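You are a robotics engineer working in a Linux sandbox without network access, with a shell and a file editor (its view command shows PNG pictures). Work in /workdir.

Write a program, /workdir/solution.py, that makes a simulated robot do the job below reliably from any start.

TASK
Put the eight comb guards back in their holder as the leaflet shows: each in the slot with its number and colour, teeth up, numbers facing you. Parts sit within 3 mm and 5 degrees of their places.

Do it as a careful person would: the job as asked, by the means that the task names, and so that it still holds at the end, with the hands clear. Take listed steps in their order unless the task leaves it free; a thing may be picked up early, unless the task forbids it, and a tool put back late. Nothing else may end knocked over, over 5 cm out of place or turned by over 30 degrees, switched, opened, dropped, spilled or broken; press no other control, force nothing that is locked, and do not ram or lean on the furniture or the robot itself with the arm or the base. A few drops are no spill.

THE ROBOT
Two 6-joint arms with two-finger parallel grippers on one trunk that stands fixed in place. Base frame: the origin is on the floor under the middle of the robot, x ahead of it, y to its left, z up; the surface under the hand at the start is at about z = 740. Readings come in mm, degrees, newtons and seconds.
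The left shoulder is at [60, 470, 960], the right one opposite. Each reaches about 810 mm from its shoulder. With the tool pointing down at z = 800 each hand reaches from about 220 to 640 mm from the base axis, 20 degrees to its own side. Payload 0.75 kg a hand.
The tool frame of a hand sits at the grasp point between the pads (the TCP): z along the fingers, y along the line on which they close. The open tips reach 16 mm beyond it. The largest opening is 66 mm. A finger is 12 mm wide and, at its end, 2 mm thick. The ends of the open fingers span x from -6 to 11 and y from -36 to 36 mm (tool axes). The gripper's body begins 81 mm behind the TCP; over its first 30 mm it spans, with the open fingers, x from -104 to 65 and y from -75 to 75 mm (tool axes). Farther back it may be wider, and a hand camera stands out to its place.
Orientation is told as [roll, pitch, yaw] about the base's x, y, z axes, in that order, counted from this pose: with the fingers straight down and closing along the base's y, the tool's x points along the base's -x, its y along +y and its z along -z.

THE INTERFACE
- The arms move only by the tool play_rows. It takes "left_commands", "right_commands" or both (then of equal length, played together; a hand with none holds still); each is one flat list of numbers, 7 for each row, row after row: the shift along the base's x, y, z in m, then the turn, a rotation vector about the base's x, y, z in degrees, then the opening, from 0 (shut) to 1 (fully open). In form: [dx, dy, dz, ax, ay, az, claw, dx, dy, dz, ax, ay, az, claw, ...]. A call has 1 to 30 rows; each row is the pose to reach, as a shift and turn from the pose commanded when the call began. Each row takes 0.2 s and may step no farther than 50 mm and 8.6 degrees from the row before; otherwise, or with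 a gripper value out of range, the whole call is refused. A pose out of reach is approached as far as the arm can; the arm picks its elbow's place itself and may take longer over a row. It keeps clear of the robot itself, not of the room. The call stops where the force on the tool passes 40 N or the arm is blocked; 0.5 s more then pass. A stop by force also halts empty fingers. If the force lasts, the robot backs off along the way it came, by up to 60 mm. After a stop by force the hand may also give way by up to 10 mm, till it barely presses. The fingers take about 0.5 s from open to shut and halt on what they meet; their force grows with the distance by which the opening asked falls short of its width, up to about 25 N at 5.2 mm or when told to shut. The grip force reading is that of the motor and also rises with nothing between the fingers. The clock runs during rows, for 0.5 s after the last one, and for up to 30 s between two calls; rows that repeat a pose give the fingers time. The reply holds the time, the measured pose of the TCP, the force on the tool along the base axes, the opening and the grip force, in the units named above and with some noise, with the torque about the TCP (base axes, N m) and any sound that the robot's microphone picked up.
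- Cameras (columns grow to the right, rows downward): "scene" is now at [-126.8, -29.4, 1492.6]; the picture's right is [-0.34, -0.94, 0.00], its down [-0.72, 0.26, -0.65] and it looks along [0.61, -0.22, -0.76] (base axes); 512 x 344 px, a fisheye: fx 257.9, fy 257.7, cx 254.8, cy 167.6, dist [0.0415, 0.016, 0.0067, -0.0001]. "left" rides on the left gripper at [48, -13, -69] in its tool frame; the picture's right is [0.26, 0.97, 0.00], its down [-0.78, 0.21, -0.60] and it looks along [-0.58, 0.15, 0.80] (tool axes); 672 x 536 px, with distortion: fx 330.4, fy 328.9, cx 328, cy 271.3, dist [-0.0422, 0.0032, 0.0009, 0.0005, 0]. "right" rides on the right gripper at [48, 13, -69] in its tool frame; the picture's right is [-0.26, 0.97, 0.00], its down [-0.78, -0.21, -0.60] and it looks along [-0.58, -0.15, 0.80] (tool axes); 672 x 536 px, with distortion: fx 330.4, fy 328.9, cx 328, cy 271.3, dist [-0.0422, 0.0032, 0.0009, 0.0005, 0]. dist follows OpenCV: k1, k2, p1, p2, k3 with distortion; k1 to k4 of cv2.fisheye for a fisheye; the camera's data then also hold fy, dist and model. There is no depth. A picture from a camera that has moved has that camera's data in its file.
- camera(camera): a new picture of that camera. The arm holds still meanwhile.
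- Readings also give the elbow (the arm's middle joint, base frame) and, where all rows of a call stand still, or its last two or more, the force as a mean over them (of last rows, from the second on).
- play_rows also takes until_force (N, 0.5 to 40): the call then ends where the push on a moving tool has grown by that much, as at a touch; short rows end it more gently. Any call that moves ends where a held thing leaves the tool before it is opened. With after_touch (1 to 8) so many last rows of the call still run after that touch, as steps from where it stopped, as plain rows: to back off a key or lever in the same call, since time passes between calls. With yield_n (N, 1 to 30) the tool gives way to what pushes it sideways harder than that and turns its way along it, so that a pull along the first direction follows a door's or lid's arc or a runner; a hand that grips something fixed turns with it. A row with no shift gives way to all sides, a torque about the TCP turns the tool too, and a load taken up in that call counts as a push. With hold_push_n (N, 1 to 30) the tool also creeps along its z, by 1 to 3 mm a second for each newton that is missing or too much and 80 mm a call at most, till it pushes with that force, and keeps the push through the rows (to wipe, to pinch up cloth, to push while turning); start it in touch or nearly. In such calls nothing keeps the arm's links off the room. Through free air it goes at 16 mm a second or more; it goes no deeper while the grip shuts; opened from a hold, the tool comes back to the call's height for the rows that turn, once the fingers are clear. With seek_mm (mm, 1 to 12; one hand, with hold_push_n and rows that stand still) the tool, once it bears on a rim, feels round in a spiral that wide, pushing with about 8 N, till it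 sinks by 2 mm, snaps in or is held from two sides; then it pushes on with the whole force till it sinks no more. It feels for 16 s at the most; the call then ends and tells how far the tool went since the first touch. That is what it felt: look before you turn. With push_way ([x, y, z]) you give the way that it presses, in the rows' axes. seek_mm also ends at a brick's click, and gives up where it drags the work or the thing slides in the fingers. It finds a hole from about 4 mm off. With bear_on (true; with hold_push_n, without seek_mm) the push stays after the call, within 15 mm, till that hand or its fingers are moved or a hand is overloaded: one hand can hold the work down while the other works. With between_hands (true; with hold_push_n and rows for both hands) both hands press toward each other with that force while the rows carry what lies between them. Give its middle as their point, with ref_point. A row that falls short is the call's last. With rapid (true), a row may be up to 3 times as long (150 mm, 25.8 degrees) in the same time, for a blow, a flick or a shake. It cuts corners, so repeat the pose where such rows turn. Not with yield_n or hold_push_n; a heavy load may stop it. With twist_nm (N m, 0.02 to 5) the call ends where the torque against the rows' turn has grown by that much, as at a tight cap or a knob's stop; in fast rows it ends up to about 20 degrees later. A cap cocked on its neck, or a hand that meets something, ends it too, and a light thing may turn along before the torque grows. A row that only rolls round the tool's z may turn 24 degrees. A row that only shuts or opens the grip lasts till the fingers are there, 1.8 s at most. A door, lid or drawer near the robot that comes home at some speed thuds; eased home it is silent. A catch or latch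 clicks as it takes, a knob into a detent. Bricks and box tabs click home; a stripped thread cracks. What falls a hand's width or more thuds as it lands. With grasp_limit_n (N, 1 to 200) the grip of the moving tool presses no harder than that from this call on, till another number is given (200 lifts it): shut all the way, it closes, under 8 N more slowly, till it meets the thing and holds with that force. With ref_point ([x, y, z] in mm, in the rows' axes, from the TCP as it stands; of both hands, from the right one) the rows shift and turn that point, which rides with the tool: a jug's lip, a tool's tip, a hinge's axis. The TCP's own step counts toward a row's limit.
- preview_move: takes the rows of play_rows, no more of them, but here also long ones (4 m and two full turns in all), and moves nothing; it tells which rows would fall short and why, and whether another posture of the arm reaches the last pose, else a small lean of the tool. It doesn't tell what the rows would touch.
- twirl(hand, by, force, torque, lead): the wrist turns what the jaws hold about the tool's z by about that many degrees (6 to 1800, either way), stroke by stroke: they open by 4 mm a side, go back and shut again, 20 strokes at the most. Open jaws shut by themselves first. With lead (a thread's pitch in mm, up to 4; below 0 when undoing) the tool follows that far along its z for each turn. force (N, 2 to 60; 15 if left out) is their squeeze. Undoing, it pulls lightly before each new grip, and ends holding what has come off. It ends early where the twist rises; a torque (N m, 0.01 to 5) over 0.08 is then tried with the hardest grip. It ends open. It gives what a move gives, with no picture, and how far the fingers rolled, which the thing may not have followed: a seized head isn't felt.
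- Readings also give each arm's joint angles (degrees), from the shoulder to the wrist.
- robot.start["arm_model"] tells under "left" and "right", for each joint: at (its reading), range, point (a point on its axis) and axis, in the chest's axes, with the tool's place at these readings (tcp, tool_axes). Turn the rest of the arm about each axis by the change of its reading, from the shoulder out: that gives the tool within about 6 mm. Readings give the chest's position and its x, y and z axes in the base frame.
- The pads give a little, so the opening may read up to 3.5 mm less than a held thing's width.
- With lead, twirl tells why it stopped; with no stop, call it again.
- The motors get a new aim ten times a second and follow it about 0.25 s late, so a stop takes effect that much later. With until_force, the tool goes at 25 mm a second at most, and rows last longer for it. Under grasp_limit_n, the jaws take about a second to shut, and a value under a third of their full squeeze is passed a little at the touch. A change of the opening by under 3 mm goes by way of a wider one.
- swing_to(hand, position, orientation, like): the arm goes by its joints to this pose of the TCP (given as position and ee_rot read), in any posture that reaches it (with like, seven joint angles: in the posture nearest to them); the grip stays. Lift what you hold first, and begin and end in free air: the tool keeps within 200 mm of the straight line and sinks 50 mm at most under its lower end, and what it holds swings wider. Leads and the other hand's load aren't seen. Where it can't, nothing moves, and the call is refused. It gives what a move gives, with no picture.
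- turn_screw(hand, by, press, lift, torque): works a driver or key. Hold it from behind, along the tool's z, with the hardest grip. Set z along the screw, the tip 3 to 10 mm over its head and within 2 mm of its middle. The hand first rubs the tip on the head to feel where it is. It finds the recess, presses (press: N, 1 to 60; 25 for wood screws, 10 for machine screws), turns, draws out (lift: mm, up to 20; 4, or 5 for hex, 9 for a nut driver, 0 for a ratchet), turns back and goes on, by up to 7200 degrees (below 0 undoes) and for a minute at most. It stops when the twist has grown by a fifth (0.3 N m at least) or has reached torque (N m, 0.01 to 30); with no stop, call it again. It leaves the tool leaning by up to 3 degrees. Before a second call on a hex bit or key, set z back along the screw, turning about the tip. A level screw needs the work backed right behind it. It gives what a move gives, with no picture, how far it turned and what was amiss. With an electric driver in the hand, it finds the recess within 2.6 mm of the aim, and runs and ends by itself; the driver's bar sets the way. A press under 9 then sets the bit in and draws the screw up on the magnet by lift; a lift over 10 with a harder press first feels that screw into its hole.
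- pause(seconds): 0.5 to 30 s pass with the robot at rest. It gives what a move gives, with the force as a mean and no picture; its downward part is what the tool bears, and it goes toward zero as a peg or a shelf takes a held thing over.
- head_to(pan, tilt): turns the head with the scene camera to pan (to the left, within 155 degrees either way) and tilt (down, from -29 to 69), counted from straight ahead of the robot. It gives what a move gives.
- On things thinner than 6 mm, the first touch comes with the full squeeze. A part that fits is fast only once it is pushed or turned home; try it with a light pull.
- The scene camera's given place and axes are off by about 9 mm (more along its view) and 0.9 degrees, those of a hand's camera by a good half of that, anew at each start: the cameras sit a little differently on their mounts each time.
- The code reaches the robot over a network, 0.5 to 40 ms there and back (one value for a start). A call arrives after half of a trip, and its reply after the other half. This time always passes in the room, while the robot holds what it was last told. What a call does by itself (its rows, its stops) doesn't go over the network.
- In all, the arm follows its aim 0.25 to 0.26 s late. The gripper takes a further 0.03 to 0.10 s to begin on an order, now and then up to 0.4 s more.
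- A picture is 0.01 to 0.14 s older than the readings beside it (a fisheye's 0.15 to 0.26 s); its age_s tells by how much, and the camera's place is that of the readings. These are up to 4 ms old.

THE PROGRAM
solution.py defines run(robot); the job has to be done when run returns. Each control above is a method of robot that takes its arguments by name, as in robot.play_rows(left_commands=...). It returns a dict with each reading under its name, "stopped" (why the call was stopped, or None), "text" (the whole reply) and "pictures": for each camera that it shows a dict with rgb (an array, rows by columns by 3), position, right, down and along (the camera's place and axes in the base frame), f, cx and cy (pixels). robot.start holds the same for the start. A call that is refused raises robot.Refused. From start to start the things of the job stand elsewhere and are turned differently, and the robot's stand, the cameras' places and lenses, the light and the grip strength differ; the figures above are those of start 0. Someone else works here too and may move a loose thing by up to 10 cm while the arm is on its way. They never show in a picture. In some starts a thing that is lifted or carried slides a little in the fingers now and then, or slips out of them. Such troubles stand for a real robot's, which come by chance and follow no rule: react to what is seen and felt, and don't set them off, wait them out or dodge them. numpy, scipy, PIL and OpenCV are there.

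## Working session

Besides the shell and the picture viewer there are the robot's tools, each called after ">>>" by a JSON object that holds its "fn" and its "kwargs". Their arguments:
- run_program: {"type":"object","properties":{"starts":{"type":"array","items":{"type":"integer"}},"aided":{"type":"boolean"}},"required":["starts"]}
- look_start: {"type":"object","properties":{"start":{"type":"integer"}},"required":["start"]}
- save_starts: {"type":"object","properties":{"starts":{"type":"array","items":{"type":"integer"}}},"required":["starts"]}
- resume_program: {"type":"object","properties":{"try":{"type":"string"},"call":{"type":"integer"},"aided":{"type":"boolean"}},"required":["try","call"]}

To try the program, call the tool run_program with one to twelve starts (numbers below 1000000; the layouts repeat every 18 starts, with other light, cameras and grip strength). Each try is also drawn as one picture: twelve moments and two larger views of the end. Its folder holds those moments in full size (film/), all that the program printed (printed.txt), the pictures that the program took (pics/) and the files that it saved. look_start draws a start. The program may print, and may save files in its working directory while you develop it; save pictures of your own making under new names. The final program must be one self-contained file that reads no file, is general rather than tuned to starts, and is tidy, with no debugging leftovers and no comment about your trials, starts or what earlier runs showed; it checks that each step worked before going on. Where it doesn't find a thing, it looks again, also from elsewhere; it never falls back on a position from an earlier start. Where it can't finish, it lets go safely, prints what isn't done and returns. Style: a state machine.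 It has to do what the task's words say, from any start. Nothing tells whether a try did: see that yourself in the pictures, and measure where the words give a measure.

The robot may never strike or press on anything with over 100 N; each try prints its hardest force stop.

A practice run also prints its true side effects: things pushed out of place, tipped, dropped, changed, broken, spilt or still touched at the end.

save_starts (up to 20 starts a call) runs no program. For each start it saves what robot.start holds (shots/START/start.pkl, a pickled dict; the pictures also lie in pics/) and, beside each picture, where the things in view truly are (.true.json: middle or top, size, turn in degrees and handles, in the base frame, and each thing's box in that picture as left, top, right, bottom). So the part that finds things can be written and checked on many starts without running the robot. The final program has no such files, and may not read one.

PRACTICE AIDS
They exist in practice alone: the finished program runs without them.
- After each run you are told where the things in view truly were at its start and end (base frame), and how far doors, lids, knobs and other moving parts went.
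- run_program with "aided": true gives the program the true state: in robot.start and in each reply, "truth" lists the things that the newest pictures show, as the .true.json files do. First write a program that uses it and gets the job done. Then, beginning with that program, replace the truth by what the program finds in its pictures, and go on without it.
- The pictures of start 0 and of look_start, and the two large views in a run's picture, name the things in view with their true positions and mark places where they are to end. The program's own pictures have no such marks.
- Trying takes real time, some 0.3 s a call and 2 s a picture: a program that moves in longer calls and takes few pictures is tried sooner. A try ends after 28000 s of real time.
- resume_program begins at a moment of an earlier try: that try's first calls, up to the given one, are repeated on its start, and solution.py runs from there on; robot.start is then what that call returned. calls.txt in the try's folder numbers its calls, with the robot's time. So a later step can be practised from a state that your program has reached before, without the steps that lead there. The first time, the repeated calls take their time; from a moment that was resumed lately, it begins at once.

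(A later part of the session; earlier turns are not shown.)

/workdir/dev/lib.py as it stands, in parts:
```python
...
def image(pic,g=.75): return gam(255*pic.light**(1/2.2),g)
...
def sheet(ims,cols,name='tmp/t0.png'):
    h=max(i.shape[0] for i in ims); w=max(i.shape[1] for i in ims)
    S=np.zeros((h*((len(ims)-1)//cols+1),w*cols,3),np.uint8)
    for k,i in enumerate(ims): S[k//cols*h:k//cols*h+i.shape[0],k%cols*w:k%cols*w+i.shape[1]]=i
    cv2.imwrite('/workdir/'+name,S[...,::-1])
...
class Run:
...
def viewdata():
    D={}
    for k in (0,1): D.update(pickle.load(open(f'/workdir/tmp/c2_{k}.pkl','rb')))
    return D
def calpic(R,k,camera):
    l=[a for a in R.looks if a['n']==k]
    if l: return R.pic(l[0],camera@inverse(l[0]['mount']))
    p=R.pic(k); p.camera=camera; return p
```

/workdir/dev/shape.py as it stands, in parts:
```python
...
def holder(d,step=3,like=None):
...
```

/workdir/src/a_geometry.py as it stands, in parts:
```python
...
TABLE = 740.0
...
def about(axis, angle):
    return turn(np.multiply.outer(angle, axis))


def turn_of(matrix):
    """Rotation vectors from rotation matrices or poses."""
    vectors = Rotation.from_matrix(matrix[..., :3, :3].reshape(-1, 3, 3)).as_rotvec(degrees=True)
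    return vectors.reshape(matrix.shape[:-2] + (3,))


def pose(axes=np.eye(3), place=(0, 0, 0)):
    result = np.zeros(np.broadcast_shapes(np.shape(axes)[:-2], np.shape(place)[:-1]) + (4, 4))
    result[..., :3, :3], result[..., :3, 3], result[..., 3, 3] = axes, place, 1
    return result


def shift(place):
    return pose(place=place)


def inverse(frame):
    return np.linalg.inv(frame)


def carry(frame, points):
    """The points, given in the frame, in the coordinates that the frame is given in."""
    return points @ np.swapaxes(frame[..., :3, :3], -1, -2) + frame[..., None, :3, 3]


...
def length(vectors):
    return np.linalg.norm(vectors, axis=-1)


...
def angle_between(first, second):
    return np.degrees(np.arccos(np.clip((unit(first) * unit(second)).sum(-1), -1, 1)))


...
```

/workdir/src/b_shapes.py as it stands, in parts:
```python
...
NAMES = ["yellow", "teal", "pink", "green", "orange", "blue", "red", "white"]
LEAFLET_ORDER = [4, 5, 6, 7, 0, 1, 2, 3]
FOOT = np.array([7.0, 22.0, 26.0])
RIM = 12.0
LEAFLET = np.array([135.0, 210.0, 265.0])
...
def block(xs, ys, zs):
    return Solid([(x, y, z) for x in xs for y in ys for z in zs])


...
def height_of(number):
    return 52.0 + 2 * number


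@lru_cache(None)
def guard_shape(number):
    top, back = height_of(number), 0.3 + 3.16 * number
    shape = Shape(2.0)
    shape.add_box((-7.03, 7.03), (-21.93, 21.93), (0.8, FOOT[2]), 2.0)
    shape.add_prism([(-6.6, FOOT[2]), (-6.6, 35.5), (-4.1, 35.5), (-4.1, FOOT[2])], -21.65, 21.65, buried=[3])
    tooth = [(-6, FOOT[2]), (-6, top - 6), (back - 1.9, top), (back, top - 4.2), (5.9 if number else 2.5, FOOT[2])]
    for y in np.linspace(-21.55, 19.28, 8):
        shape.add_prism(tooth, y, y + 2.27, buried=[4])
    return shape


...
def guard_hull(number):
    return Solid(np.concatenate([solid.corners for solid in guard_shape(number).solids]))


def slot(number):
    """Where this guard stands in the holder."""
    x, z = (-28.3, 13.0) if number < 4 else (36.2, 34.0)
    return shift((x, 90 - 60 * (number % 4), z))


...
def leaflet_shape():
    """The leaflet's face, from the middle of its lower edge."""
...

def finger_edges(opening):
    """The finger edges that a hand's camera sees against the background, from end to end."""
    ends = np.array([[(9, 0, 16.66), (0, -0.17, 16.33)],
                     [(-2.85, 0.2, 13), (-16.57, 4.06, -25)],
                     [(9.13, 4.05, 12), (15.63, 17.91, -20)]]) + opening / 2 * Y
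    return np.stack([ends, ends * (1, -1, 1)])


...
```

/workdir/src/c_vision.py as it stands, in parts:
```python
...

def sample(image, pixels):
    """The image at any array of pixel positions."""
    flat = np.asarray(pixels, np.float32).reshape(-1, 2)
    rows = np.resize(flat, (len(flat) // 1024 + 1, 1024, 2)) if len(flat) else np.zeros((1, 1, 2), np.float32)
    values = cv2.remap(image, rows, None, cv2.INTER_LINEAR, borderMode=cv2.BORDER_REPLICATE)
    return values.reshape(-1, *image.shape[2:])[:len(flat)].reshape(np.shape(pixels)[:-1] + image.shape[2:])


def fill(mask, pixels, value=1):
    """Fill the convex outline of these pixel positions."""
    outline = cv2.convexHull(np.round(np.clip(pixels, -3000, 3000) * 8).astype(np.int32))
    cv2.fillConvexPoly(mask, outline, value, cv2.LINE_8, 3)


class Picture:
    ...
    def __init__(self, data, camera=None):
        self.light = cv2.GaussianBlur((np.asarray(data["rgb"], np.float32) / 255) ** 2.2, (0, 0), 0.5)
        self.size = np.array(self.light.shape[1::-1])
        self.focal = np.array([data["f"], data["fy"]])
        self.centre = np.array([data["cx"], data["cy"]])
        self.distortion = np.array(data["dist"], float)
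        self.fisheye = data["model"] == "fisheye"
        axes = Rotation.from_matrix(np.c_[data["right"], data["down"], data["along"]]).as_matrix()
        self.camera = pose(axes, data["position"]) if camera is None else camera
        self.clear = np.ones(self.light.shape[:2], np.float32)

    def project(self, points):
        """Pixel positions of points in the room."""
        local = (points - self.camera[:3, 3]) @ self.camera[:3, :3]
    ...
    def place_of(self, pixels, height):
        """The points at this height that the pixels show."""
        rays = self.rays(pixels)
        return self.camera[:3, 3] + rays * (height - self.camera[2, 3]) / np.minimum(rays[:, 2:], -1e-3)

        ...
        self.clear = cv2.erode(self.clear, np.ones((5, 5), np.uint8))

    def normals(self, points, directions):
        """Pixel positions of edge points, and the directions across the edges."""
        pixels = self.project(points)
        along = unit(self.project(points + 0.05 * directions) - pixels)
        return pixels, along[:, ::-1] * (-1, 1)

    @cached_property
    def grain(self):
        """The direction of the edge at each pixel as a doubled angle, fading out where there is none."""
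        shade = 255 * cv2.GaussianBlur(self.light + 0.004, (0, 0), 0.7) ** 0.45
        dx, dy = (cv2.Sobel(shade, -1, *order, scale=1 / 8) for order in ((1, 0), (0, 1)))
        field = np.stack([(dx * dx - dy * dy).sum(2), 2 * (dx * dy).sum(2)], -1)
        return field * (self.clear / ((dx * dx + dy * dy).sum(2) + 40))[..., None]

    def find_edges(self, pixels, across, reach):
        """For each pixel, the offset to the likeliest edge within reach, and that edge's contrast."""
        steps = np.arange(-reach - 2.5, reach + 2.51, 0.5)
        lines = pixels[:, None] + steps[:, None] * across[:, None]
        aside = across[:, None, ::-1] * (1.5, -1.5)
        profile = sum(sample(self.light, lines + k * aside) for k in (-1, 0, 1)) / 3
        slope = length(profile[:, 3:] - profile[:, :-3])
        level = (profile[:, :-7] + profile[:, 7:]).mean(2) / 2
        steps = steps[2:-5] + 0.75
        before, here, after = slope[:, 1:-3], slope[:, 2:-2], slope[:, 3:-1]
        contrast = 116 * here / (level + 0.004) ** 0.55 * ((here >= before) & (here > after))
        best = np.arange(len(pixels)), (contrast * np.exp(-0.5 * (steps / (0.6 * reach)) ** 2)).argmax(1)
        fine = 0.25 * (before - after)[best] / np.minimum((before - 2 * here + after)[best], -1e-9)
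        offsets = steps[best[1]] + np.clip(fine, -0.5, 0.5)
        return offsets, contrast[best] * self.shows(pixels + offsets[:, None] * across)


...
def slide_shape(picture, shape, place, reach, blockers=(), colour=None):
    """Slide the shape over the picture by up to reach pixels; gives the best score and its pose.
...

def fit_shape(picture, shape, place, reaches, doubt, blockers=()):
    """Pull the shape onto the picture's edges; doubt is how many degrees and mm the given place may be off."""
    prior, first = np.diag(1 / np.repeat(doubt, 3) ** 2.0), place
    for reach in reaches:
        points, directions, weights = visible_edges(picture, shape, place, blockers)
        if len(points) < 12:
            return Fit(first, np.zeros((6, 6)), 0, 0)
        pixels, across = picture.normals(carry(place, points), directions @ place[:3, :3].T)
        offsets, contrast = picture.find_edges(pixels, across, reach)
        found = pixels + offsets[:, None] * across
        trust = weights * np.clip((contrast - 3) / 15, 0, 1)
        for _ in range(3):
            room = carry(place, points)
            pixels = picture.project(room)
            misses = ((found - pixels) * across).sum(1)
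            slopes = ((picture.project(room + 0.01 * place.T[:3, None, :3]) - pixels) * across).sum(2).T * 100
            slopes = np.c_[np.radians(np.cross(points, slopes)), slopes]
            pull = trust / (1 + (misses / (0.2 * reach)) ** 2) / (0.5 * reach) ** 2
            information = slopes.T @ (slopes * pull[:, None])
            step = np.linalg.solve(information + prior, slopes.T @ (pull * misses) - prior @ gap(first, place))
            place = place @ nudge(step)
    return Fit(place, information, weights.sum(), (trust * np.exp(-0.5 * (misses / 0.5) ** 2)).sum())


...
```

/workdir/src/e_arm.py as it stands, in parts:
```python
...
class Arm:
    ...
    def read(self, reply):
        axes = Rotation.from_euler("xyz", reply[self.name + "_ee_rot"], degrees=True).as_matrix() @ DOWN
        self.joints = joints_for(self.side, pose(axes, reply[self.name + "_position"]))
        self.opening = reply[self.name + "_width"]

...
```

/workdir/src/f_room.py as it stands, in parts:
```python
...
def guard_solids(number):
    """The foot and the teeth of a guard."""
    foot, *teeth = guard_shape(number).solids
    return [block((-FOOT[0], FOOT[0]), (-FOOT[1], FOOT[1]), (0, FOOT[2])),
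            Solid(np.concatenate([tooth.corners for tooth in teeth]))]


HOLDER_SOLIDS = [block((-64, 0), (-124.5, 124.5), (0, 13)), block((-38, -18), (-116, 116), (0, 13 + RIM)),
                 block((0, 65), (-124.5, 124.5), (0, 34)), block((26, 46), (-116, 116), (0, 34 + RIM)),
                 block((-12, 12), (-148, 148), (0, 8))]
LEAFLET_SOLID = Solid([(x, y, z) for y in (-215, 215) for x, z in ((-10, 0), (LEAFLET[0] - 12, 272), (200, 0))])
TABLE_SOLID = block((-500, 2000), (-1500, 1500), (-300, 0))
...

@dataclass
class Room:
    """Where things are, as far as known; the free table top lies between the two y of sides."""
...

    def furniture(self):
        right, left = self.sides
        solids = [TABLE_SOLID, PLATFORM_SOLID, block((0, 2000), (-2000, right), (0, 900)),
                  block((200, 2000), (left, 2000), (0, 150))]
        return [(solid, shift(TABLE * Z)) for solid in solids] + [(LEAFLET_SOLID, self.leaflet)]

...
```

View /workdir/tmp/t0.png

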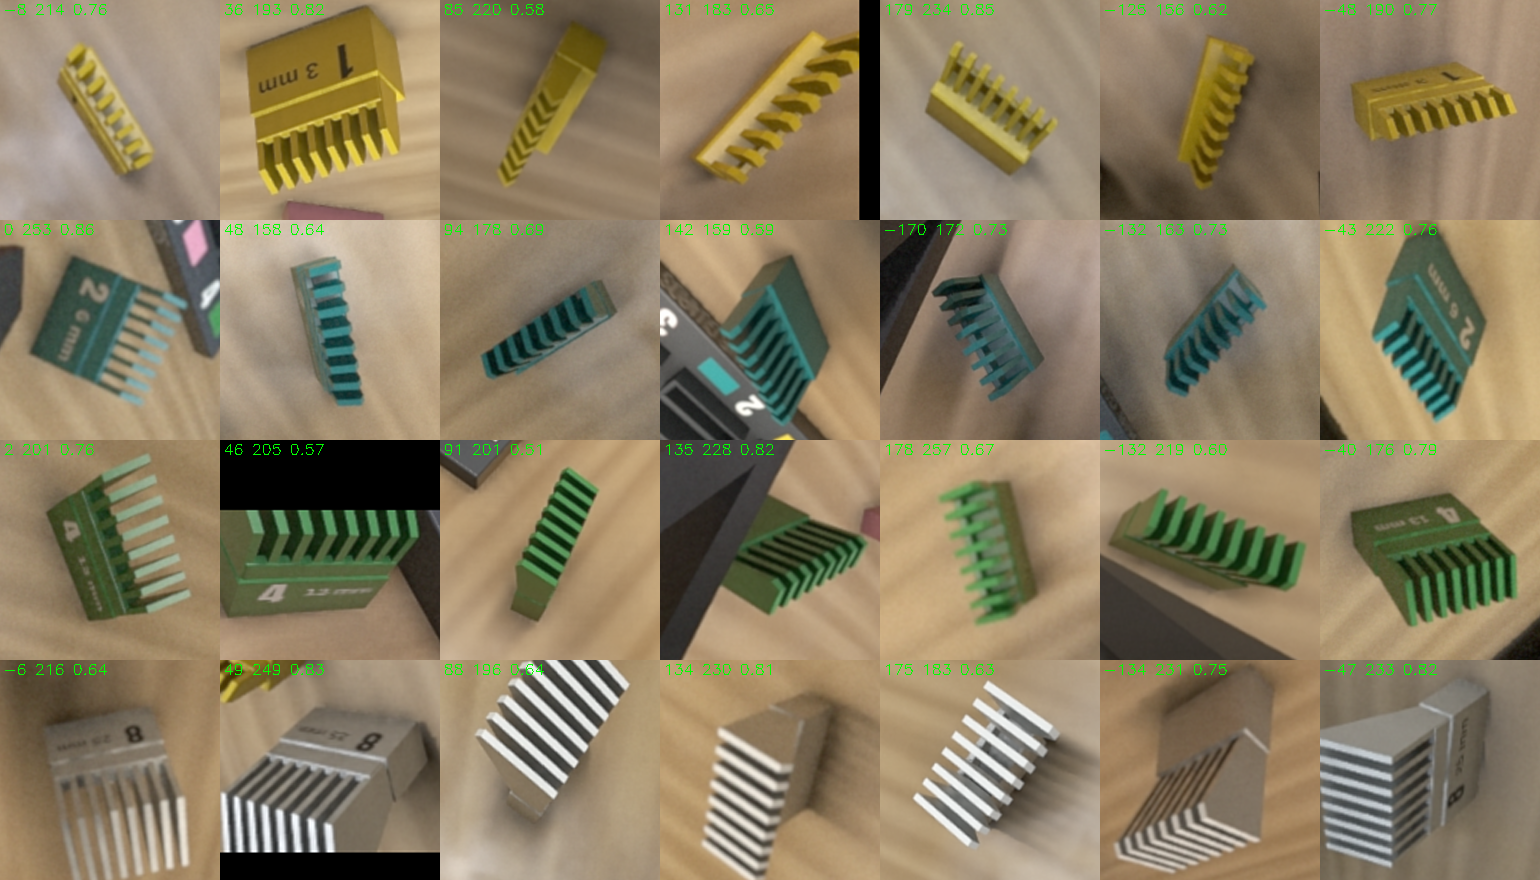

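```bash
cd /workdir; export OMP_NUM_THREADS=1 OPENBLAS_NUM_THREADS=1; python3 - <<'E'
import re
p='src/c_vision.py'; s=open(p).read()
s=s.replace('''        self.clear = np.ones(self.light.shape[:2], np.float32)

    def project''','''        self.clear = np.ones(self.light.shape[:2], np.float32)
        self.wood = None

    def project''')
s=s.replace('''    def find_edges(self, pixels''','''    @cached_property
    def tint(self):
        """Each pixel's hue, how far its colour is from the table's, and how much brighter it is in blue."""
        relative = self.light / self.wood
        red, green, blue = np.moveaxis(np.log(relative + 0.01), -1, 0)
        return np.degrees(np.arctan2(blue - green, red - green)), np.hypot(red - green, blue - green), relative[..., 2]

    def colour(self, number):
        """One where the picture has this guard's colour, zero where it hasn't."""
        hue, strength, brightness = self.tint
        middle, spread, weakest = COLOURS[number]
        match = ramp(np.abs((hue - middle + 180) % 360 - 180), spread + 5, spread - 5) * ramp(strength, weakest, weakest + 0.25)
        if NAMES[number] == "white":
            match *= ramp(strength, 1.25, 1.05) * ramp(brightness, 1.2, 2.4)
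        return (match * self.clear).astype(np.float32)

    def find_edges(self, pixels''')
s=s.replace('''def sample(image, pixels):''','''def ramp(values, zero, one):
    return np.clip((values - zero) / (one - zero), 0, 1)


def sample(image, pixels):''')
s=s.replace('''def fit_shape(picture, shape, place, reaches, doubt, blockers=()):
    """Pull the shape onto the picture's edges; doubt is how many degrees and mm the given place may be off."""
    prior, first = np.diag(1 / np.repeat(doubt, 3) ** 2.0), place
''','''def fit_shape(picture, shape, place, reaches, doubt, blockers=(), level=False):
    """Pull the shape onto the picture's edges.

    doubt is how many degrees and mm the given place may be off; a level shape turns only about the vertical.
    """
    prior, first = np.diag(1 / np.repeat(doubt, 3) ** 2.0), place
    prior[:3, :3] += level * 30 * (np.eye(3) - np.outer(place[2, :3], place[2, :3]))
''')
open(p,'w').write(s)
p='src/b_shapes.py'; s=open(p).read()
s=s.replace('''LEAFLET_ORDER =''','''# Each colour as seen against the table's: the middle and spread of its hue, and its least strength.
COLOURS = [(-90, 19, 0.45), (166, 27, 0.35), (52, 31, 0.35), (-138, 27, 0.35),
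           (-49, 21, 0.45), (112, 23, 1.1), (-3, 23, 0.45), (120, 16, 0.35)]
LEAFLET_ORDER =''')
s=s.replace('''def slot(number):''','''@lru_cache(None)
def rests(number):
    """The ways a guard can rest, upright first, each with its middle over the origin."""
    corners = guard_hull(number).corners
    lean = np.degrees(np.arctan2(corners[:, 0].max() - FOOT[0], height_of(number) - 4.2))
    turns = [pose(axes) for axes in (np.eye(3), about(Y, -90), about(Y, 90 - lean), about(X, 90), about(X, -90))]
    return [shift(-carry(way, MIDDLE[None])[0] * (1, 1, 0) - carry(way, guard_solids(number)[0].corners)[:, 2].min() * Z) @ way
            for way in turns]


def slot(number):''')
s=s.replace('''RIM = 12.0''','''MIDDLE = np.array([0, 0, 26.0])
RIM = 12.0''')
open(p,'w').write(s)
E
cat >> src/d_finding.py <<'E'


def middle_of(guard):
    return carry(guard, MIDDLE[None])[..., 0, :]


def patches(picture, number, room):
    """Patches of this guard's colour over the table, largest first: their points, and their areas in square mm."""
    colour = picture.colour(number)
    for other in range(8) if NAMES[number] == "white" else [number]:
        fill(colour, picture.project(carry(room.holder @ slot(other), LABEL.corners)), 0)
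    outline = carry(room.leaflet, LEAFLET_SOLID.corners)
    outline = (outline + np.linspace(0, 1, 12)[:, None, None, None] * (outline[:, None] - outline)).reshape(-1, 3)
    outline = outline[angle_between(outline - picture.camera[:3, 3], picture.camera[:3, 2]) < 62]
    if len(outline):
        fill(colour, picture.project(outline), 0)
    joined = cv2.morphologyEx((colour > 0.4).astype(np.uint8), cv2.MORPH_CLOSE, np.ones((3, 3) if picture.fisheye else (9, 9)))
    _, _, stats, centres = cv2.connectedComponentsWithStats(joined)
    found = []
    for pixels, centre in zip(stats[1:, cv2.CC_STAT_AREA], centres[1:]):
        point = picture.place_of(centre, TABLE + 30)[0]
        area = pixels * (length(point - picture.camera[:3, 3]) / picture.focal[0]) ** 2
        if pixels > 6 and 100 < area < 12000 and 190 < point[0] < 850 and room.sides[0] < point[1] < room.sides[1]:
            found.append((point, area))
    return sorted(found, key=lambda patch: -patch[1])


def along_ray(picture, place, height):
    """The same guard moved toward the camera or away from it till its middle is at this height."""
    middle = middle_of(place)
    return shift(picture.place_of(picture.project(middle), height)[0] - middle) @ place


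def slide_guard(picture, number, place, reach, blockers, colour):
    """Slide a guard by up to reach mm; it keeps its height and its lean."""
    pixels = int(reach * picture.focal[0] / length(middle_of(place) - picture.camera[:3, 3])) + 2
    score, moved = slide_shape(picture, guard_shape(number), place, pixels, blockers, colour)
    return score, along_ray(picture, shift(middle_of(moved) - middle_of(place)) @ place, middle_of(place)[2])


def search_guard(picture, number, point, blockers, ways):
    """The best fit of a guard near this point, resting in one of these ways and turned anyhow."""
    colour, tries = picture.colour(number), []
    for rest in ways:
        for yaw in range(0, 360, 10):
            place = pose(about(Z, yaw), point - middle_of(rest)) @ rest
            place = along_ray(picture, place, TABLE + middle_of(rest)[2])
            tries.append(slide_guard(picture, number, place, 25, blockers, colour))
    tries.sort(key=lambda found: -found[0])
    fits = []
    for _, place in tries[:8]:
        turned = [shift(middle_of(place)) @ pose(about(Z, yaw)) @ shift(-middle_of(place)) @ place for yaw in (-4, 0, 4)]
        place = max((slide_guard(picture, number, one, 6, blockers, colour) for one in turned), key=lambda found: found[0])[1]
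        fits.append(fit_shape(picture, guard_shape(number), place, (5, 4, 3, 2, 2), (4, 4), blockers, level=True))
    return sorted(fits,key=lambda fit: -fit.share)
E
python3 - <<'E'
p='/workdir/src/b_shapes.py'; s=open(p).read()
f='/workdir/src/f_room.py'; t=open(f).read()
i=t.index('@lru_cache(None)\ndef guard_solids'); j=t.index('@dataclass\nclass Room')
blk=t[i:j]; t=t[:i]+t[j:]; open(f,'w').write(t)
g,rest=blk.split('\n\n\nHOLDER_SOLIDS'); rest='HOLDER_SOLIDS'+rest
s=s.replace('@lru_cache(None)\ndef rests',g+'\n\n\n@lru_cache(None)\ndef rests')
s=s.replace('def finger_edges',rest.rstrip()+'\nLABEL = block((-33, -12), (-26, 26), (0, 2))\n\n\ndef finger_edges')
open(p,'w').write(s)
E
cat > tmp/s1.py <<'E'
import sys; sys.path.insert(0,'dev')
from lib import *
D=viewdata()
for d in sorted(D,key=lambda d:int(d.split('start')[1])):
    v=D[d]; R=Run(d); w=[w for w in v['V'] if w['cam']=='scene'][0]; p=calpic(R,w['k'],w['camera']); p.wood=v['wood']['scene']
    room=Room(v['H'],v['L'],(v['H'][1,3]-650,v['H'][1,3]+620)); s=d[4:]
    for n in range(8):
        P=patches(p,n,room); s+=' %s:'%NAMES[n][0]+','.join('%d/%d'%(length((q-v['G'][n][:3,3])[:2]),a) for q,a in P[:3])
    print(s)
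E
python3 tmp/s1.py
```

```text
start0 y:11/1101 t:6/768,146/729 p:2/1906,409/666,365/109 g:16/1226,291/245 o:8/2185 b:9/489 r:14/1843 w:32/1130,262/487
start1 y:2/1155 t:8/1136,143/676,321/413 p:4/1418,322/676 g:17/1512,211/203 o:24/2314 b:9/271 r:19/1543,504/141 w:348/1177,24/929,362/295
start2 y:6/1606 t:8/917,101/855 p:5/1194,288/643 g:7/1609,206/272 o:7/1818 b:5/1013 r:14/2150 w:17/817
start3 y:5/1854 t:7/1077,348/581 p:10/1418,236/644,128/170 g:8/984,93/243 o:8/2051 b:11/1204,223/107 r:11/1501 w:37/1257,324/292
start4 y:11/1073 t:5/1346,101/869,373/383 p:4/1374,201/636 g:6/1337,159/275 o:6/1260 b:7/1207 r:3/1813 w:39/655,263/582,511/432
start5 y:11/1140 t:5/1053,89/774 p:5/1014,299/638,427/196 g:5/1248,181/282 o:9/2116 b:10/782,62/105 r:15/2177 w:16/797
start6 y:8/1069 t:8/1621,465/609 p:10/1322,145/1114,256/602 g:7/1202,149/260 o:9/1266 b:11/445 r:6/1510,120/243 w:34/1152
start7 y:11/1703 t:12/1411,118/792 p:13/1182,232/956,186/790 g:7/1514,177/314 o:3/1712 b:19/315,36/108 r:9/885,422/277,226/139 w:32/1178
start8 y:5/1527 t:6/1368,372/929 p:9/1943,174/804 g:8/1598 o:22/216 b:11/1284 r:10/1613,332/131 w:356/330,269/296,209/176
start9 y:7/2126 t:11/1154,203/774 p:8/2190,238/716 g:12/1145,226/224 o:7/2265 b:11/457,161/108 r:4/2313 w:564/5243,41/1384,266/1050
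start10 y:7/1582 t:7/1484,398/719,113/398 p:11/1838,407/685 g:7/1435,137/203 o:8/1052 b:18/1389 r:12/1468 w:38/657
start11 y:12/1812 t:15/1057,195/700,188/412 p:21/1782,260/629,358/267 g:8/1022,93/305 o:17/1601 b:26/1149,429/104 r:25/841 w:37/803
start12 y:2/1708 t:7/1117,202/724,296/319 p:8/1265,68/888,192/673 g:13/1618,170/243 o:11/1637 b:3/912 r:12/1405 w:26/1073
start13 y:8/1412 t:9/1455,304/751 p:7/1514,151/700,399/537 g:2/1600,134/229 o:8/2090 b:25/637,64/259 r:10/2239 w:646/5593,426/1524,22/1111
start14 y:8/1469 t:10/1985,460/853 p:8/1697,334/736 g:7/1602,281/221 o:11/1908 b:8/1205 r:9/1420 w:24/1077,245/127
start15 y:6/1271 t:7/1143,380/750 p:1/1777,169/640,170/142 g:9/1184,323/241 o:3/1462 b:10/977 r:3/1584 w:31/409
start16 y:7/1081 t:12/1540,573/742 p:4/1645,266/633 g:1/1145,278/341 o:5/1739 b:12/1006 r:9/1458 w:27/982
start17 y:11/871 t:10/1074,114/677 p:9/1824,298/723 g:5/785,173/106 o:8/1532 b:14/818,264/105 r:14/2001,365/116 w:24/776
```

```bash
cd /workdir; export OMP_NUM_THREADS=1 OPENBLAS_NUM_THREADS=1; cat > tmp/a.py <<'E'
import sys; sys.path.insert(0,'dev')
from lib import *
D=viewdata(); ims=[]
for d in ('010_start8','012_start9','013_start13','012_start7'):
    v=D[d]; R=Run(d); w=[w for w in v['V'] if w['cam']=='scene'][0]; p=calpic(R,w['k'],w['camera']); p.wood=v['wood']['scene']
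    im=image(p,.7); ims.append(cv2.resize(im[50:250,50:450],None,fx=2,fy=2,interpolation=cv2.INTER_CUBIC))
    m=(np.dstack([p.colour(7),p.colour(7),np.maximum(p.colour(5),p.colour(7))])*255).astype(np.uint8);  ims.append(cv2.resize(m[50:250,50:450],None,fx=2,fy=2))
    print(d,v['L'][:3,3],turn_of(v['L']))
sheet(ims,2)
E
python3 tmp/a.py
```

```text
010_start8 [ 713.89 -229.54  740.  ] [ 0.    0.   -6.14]
012_start9 [711.51 -78.51 740.  ] [0.   0.   9.26]
013_start13 [743.36 113.12 740.  ] [ 0.   0.  -1.5]
012_start7 [710.18  80.8  740.  ] [0.   0.   5.66]
```

View /workdir/tmp/t0.png

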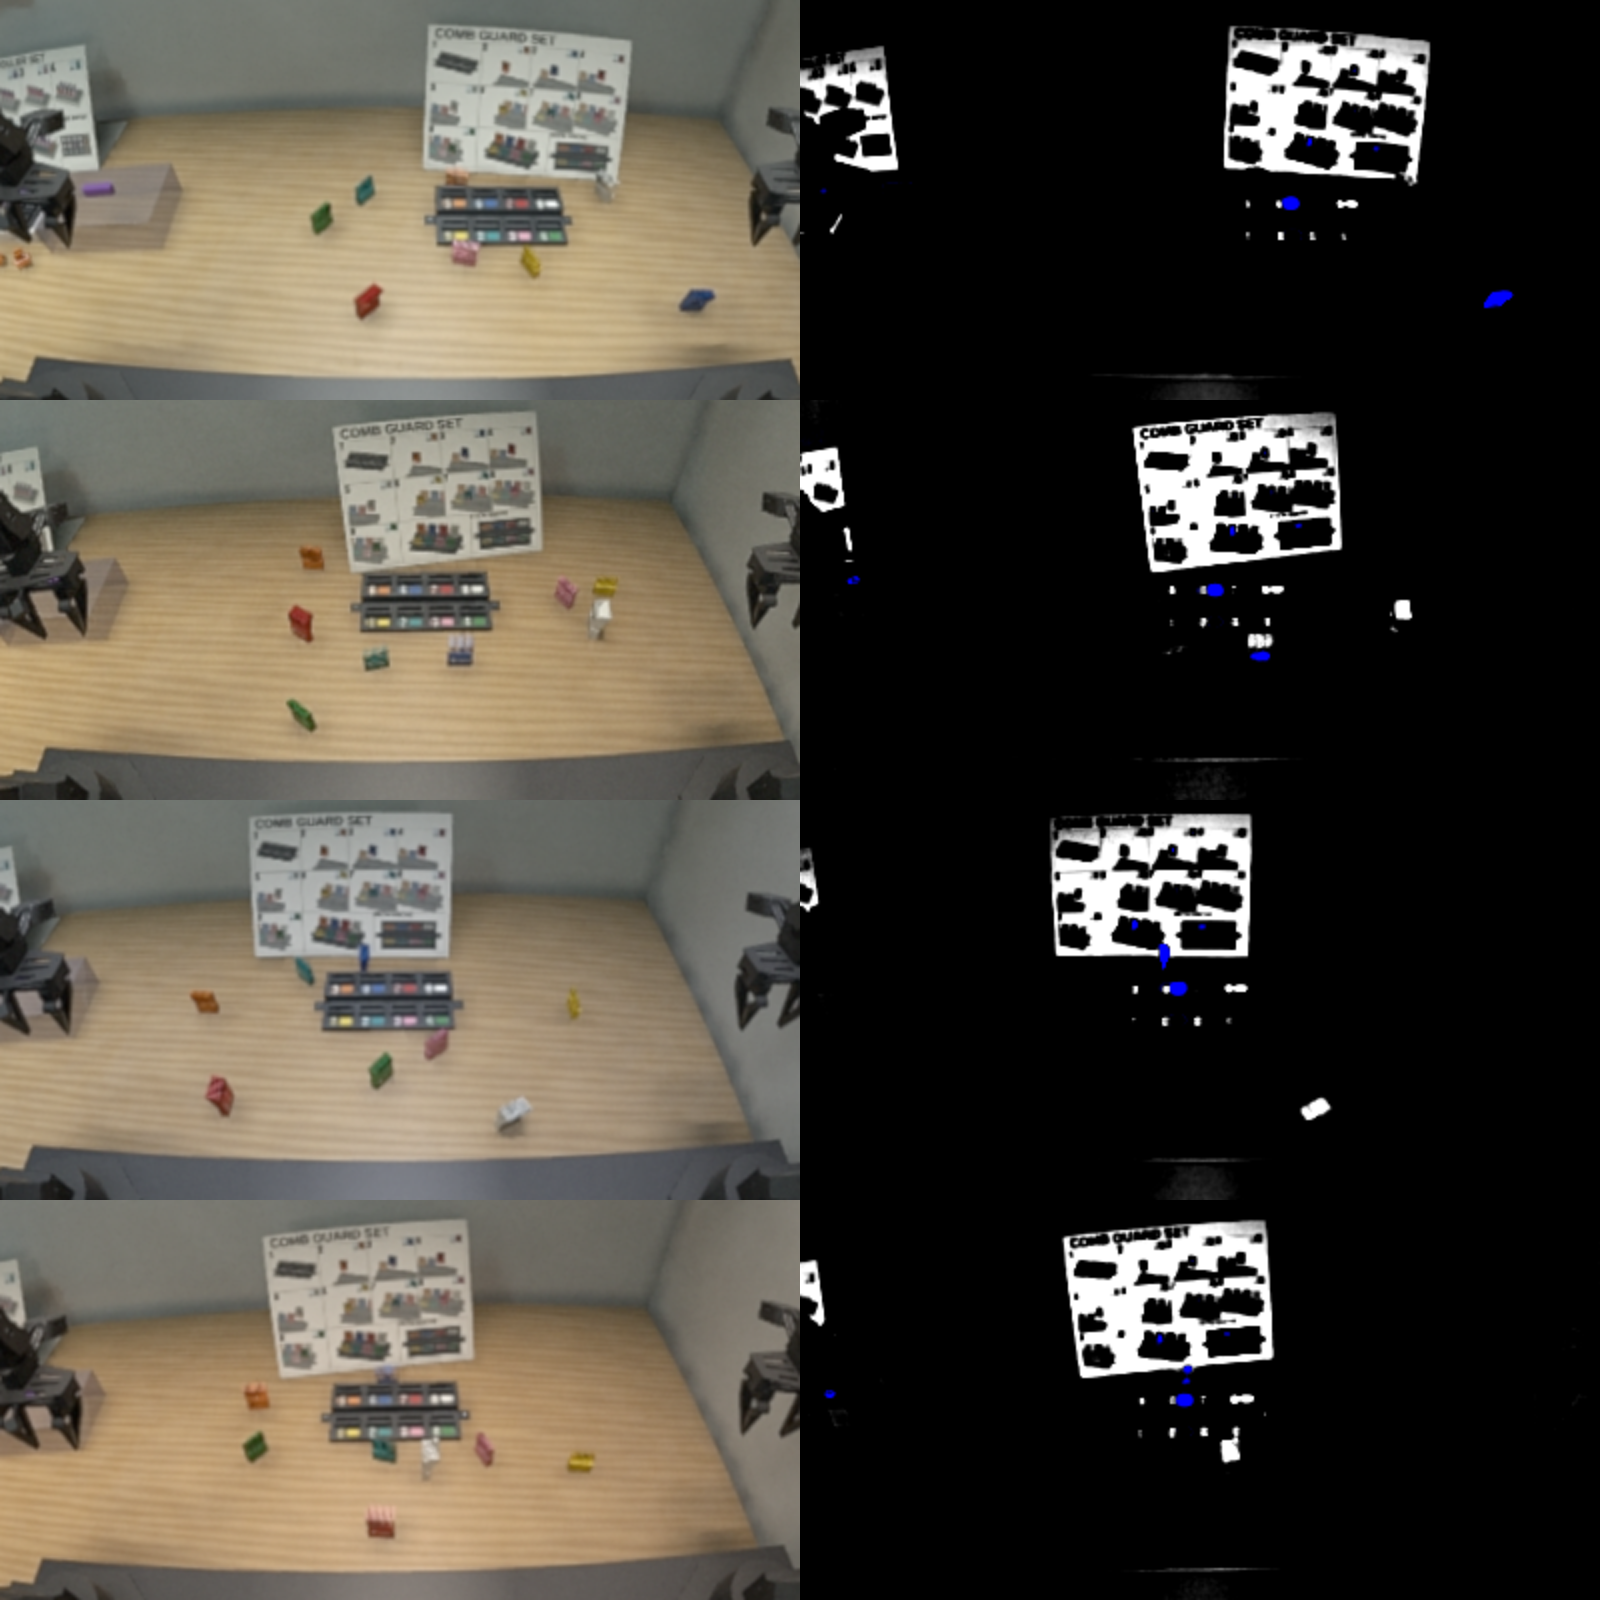

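```bash
cd /workdir; export OMP_NUM_THREADS=1 OPENBLAS_NUM_THREADS=1; python3 - <<'E'
p='src/d_finding.py'; s=open(p).read()
i=s.index('def patches'); j=s.index('def along_ray')
s=s[:i]+'''def free_width(picture, holder):
    """The y at which the bare table top ends to the right of the holder and to its left."""
    _, strength, brightness = picture.tint
    bare = ((strength < 0.27) & (brightness > 0.25)).astype(np.float32)
    ends = []
    for side in (-1, 1):
        ys = holder[1, 3] + side * np.arange(300, 900, 10)
        grid = np.stack(np.meshgrid(np.arange(300, 701, 10), ys, [TABLE]), -1)[:, :, 0]
        taken = sample(bare, picture.project(grid)).mean(1) < 0.8
        closed = np.flatnonzero(np.convolve(np.r_[taken, np.ones(12)], np.ones(12), "valid") == 12)
        ends.append(ys[min(closed[0], len(ys) - 1)] - 15 * side)
    return tuple(ends)


def blank_out(image, picture, solid, place):
    corners = carry(place, solid.corners)
    points = (corners + np.linspace(0, 1, 12)[:, None, None, None] * (corners[:, None] - corners)).reshape(-1, 3)
    points = points[angle_between(points - picture.camera[:3, 3], picture.camera[:3, 2]) < 62]
    if len(points):
        fill(image, picture.project(points), 0)


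def patches(picture, number, room):
    """Points over the table that have this guard's colour, the largest patch first."""
    colour, height = picture.colour(number), 30
    for other in range(8):
        blank_out(colour, picture, LABEL, room.holder @ slot(other))
    if NAMES[number] == "white":
        blank_out(colour, picture, leaflet_shape().solids[0], room.leaflet @ shift(-5 * X))
        height = 50
    gaps = np.ones((3, 3) if picture.fisheye else (9, 9), np.uint8)
    _, _, stats, centres = cv2.connectedComponentsWithStats(cv2.morphologyEx(np.uint8(colour > 0.4), cv2.MORPH_CLOSE, gaps))
    found = []
    for pixels, centre in zip(stats[1:, cv2.CC_STAT_AREA], centres[1:]):
        point = picture.place_of(centre, TABLE + height)[0]
        area = pixels * (length(point - picture.camera[:3, 3]) / picture.focal[0]) ** 2
        if pixels > 6 and 100 < area < 6000 and room.has_room_at(point):
            found.append((area, point))
    return [point for _, point in sorted(found, key=lambda patch: -patch[0])]


'''+s[j:]
open(p,'w').write(s)
p='src/f_room.py'; s=open(p).read()
s=s.replace('''    def furniture(self):''','''    def has_room_at(self, point):
        behind, aside, _ = carry(inverse(self.leaflet), point[None])[0]
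        return (190 < point[0] < 850 and self.sides[0] < point[1] < self.sides[1]
                and (behind < 0 or abs(aside) > LEAFLET[1] + 10))

    def furniture(self):''')
open(p,'w').write(s)
E
cat > tmp/s1.py <<'E'
import sys; sys.path.insert(0,'dev')
from lib import *
D=viewdata(); ims=[]
for d in sorted(D,key=lambda d:int(d.split('start')[1])):
    v=D[d]; R=Run(d); w=[w for w in v['V'] if w['cam']=='scene'][0]; p=calpic(R,w['k'],w['camera']); p.wood=v['wood']['scene']
    room=Room(v['H'],v['L'],free_width(p,v['H'])); s=d[4:]+' %d %d'%tuple(room.sides-v['H'][1,3])
    for n in range(8):
        P=patches(p,n,room); s+=' %s:'%NAMES[n][0]+','.join('%d'%(length((q-v['G'][n][:3,3])[:2])) for q in P[:3])
    print(s); im=image(p,.7)
    for y in room.sides: cv2.polylines(im,[p.project(np.array([(x,y,TABLE) for x in range(200,900,50)])).astype(np.int32)],False,(0,255,0))
    ims.append(im[60:250])
sheet(ims,3)
E
python3 tmp/s1.py
```

```text
start0 -645 695 y:11 t:5,149 p:2,365 g:16 o:8 b:9 r:14 w:479,18,250
start1 -635 665 y:2 t:8,321 p:4,324 g:17 o:24 b:9 r:19,504 w:347,8,370
start2 -635 705 y:6 t:8 p:5 g:7 o:7 b:5 r:14 w:2,744
start3 -645 685 y:5 t:7 p:10 g:8 o:8 b:11,223 r:11 w:19,329
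start4 -645 735 y:11 t:5,373,343 p:4 g:6 o:6 b:7 r:3 w:20
start5 -645 665 y:11 t:5,101 p:5,427 g:6,176 o:9 b:10,62 r:15 w:0
start6 -635 685 y:8 t:8 p:10,145 g:7 o:9 b:11 r:6,120 w:18
start7 -645 665 y:11 t:12 p:13,232,145 g:7 o:3 b:26,36 r:9,422,226 w:17,345
start8 -585 705 y:5 t:6,506 p:9 g:8 o:22 b:11 r:10,332 w:241,124
start9 -665 715 y:7 t:11,339,452 p:8 g:12 o:7 b:11,161 r:4 w:22,272,226
start10 -645 735 y:7 t:7,113,112 p:11,414 g:7 o:8 b:18 r:12 w:18
start11 -635 675 y:12 t:15,188,205 p:21,377,358 g:8 o:17 b:26,429 r:26 w:20
start12 -635 675 y:2 t:6,296,193 p:8,68 g:13 o:11 b:3 r:12 w:12,362
start13 -665 715 y:8 t:9,139,274 p:7,399,162 g:2 o:8 b:34,64 r:10 w:407,16,299
start14 -645 685 y:8 t:10 p:8 g:7 o:11 b:8 r:9 w:8,258,447
start15 -645 665 y:6 t:7 p:1,170 g:9 o:3 b:10 r:3 w:16
start16 -645 685 y:7 t:12 p:4 g:1 o:5 b:12 r:9 w:12
start17 -635 675 y:11 t:10,412 p:9 g:2 o:8 b:14,264 r:14,365 w:9
```

View /workdir/tmp/t0.png

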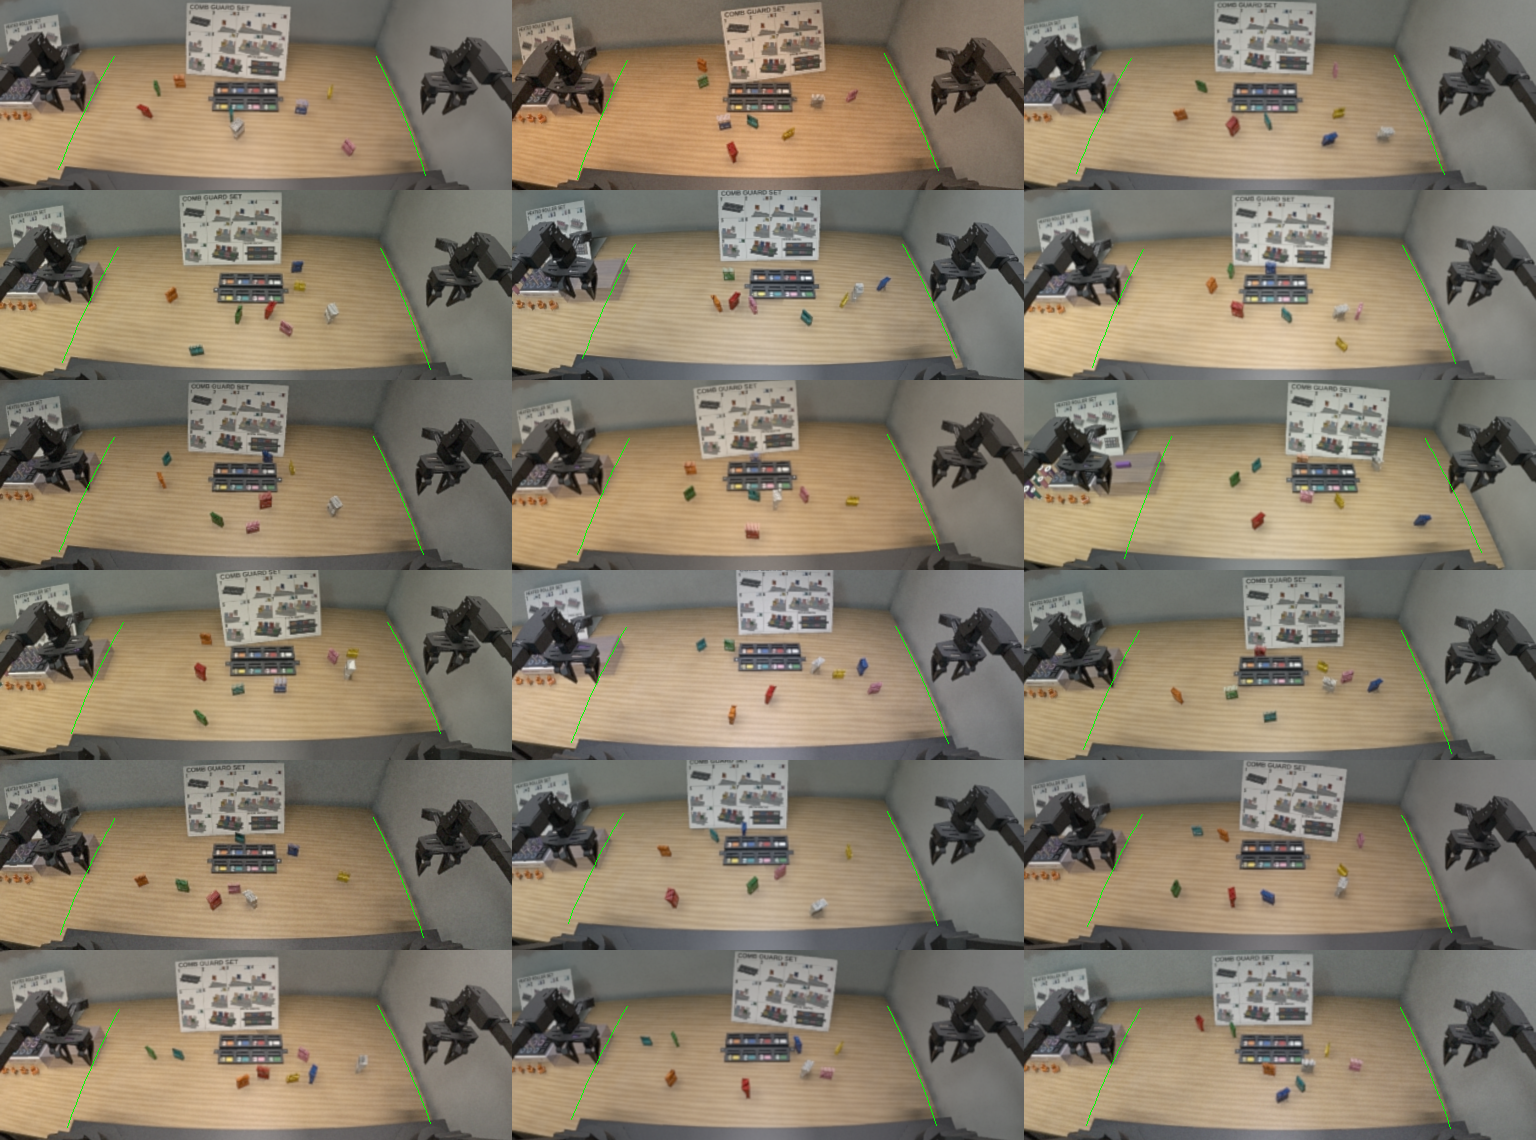

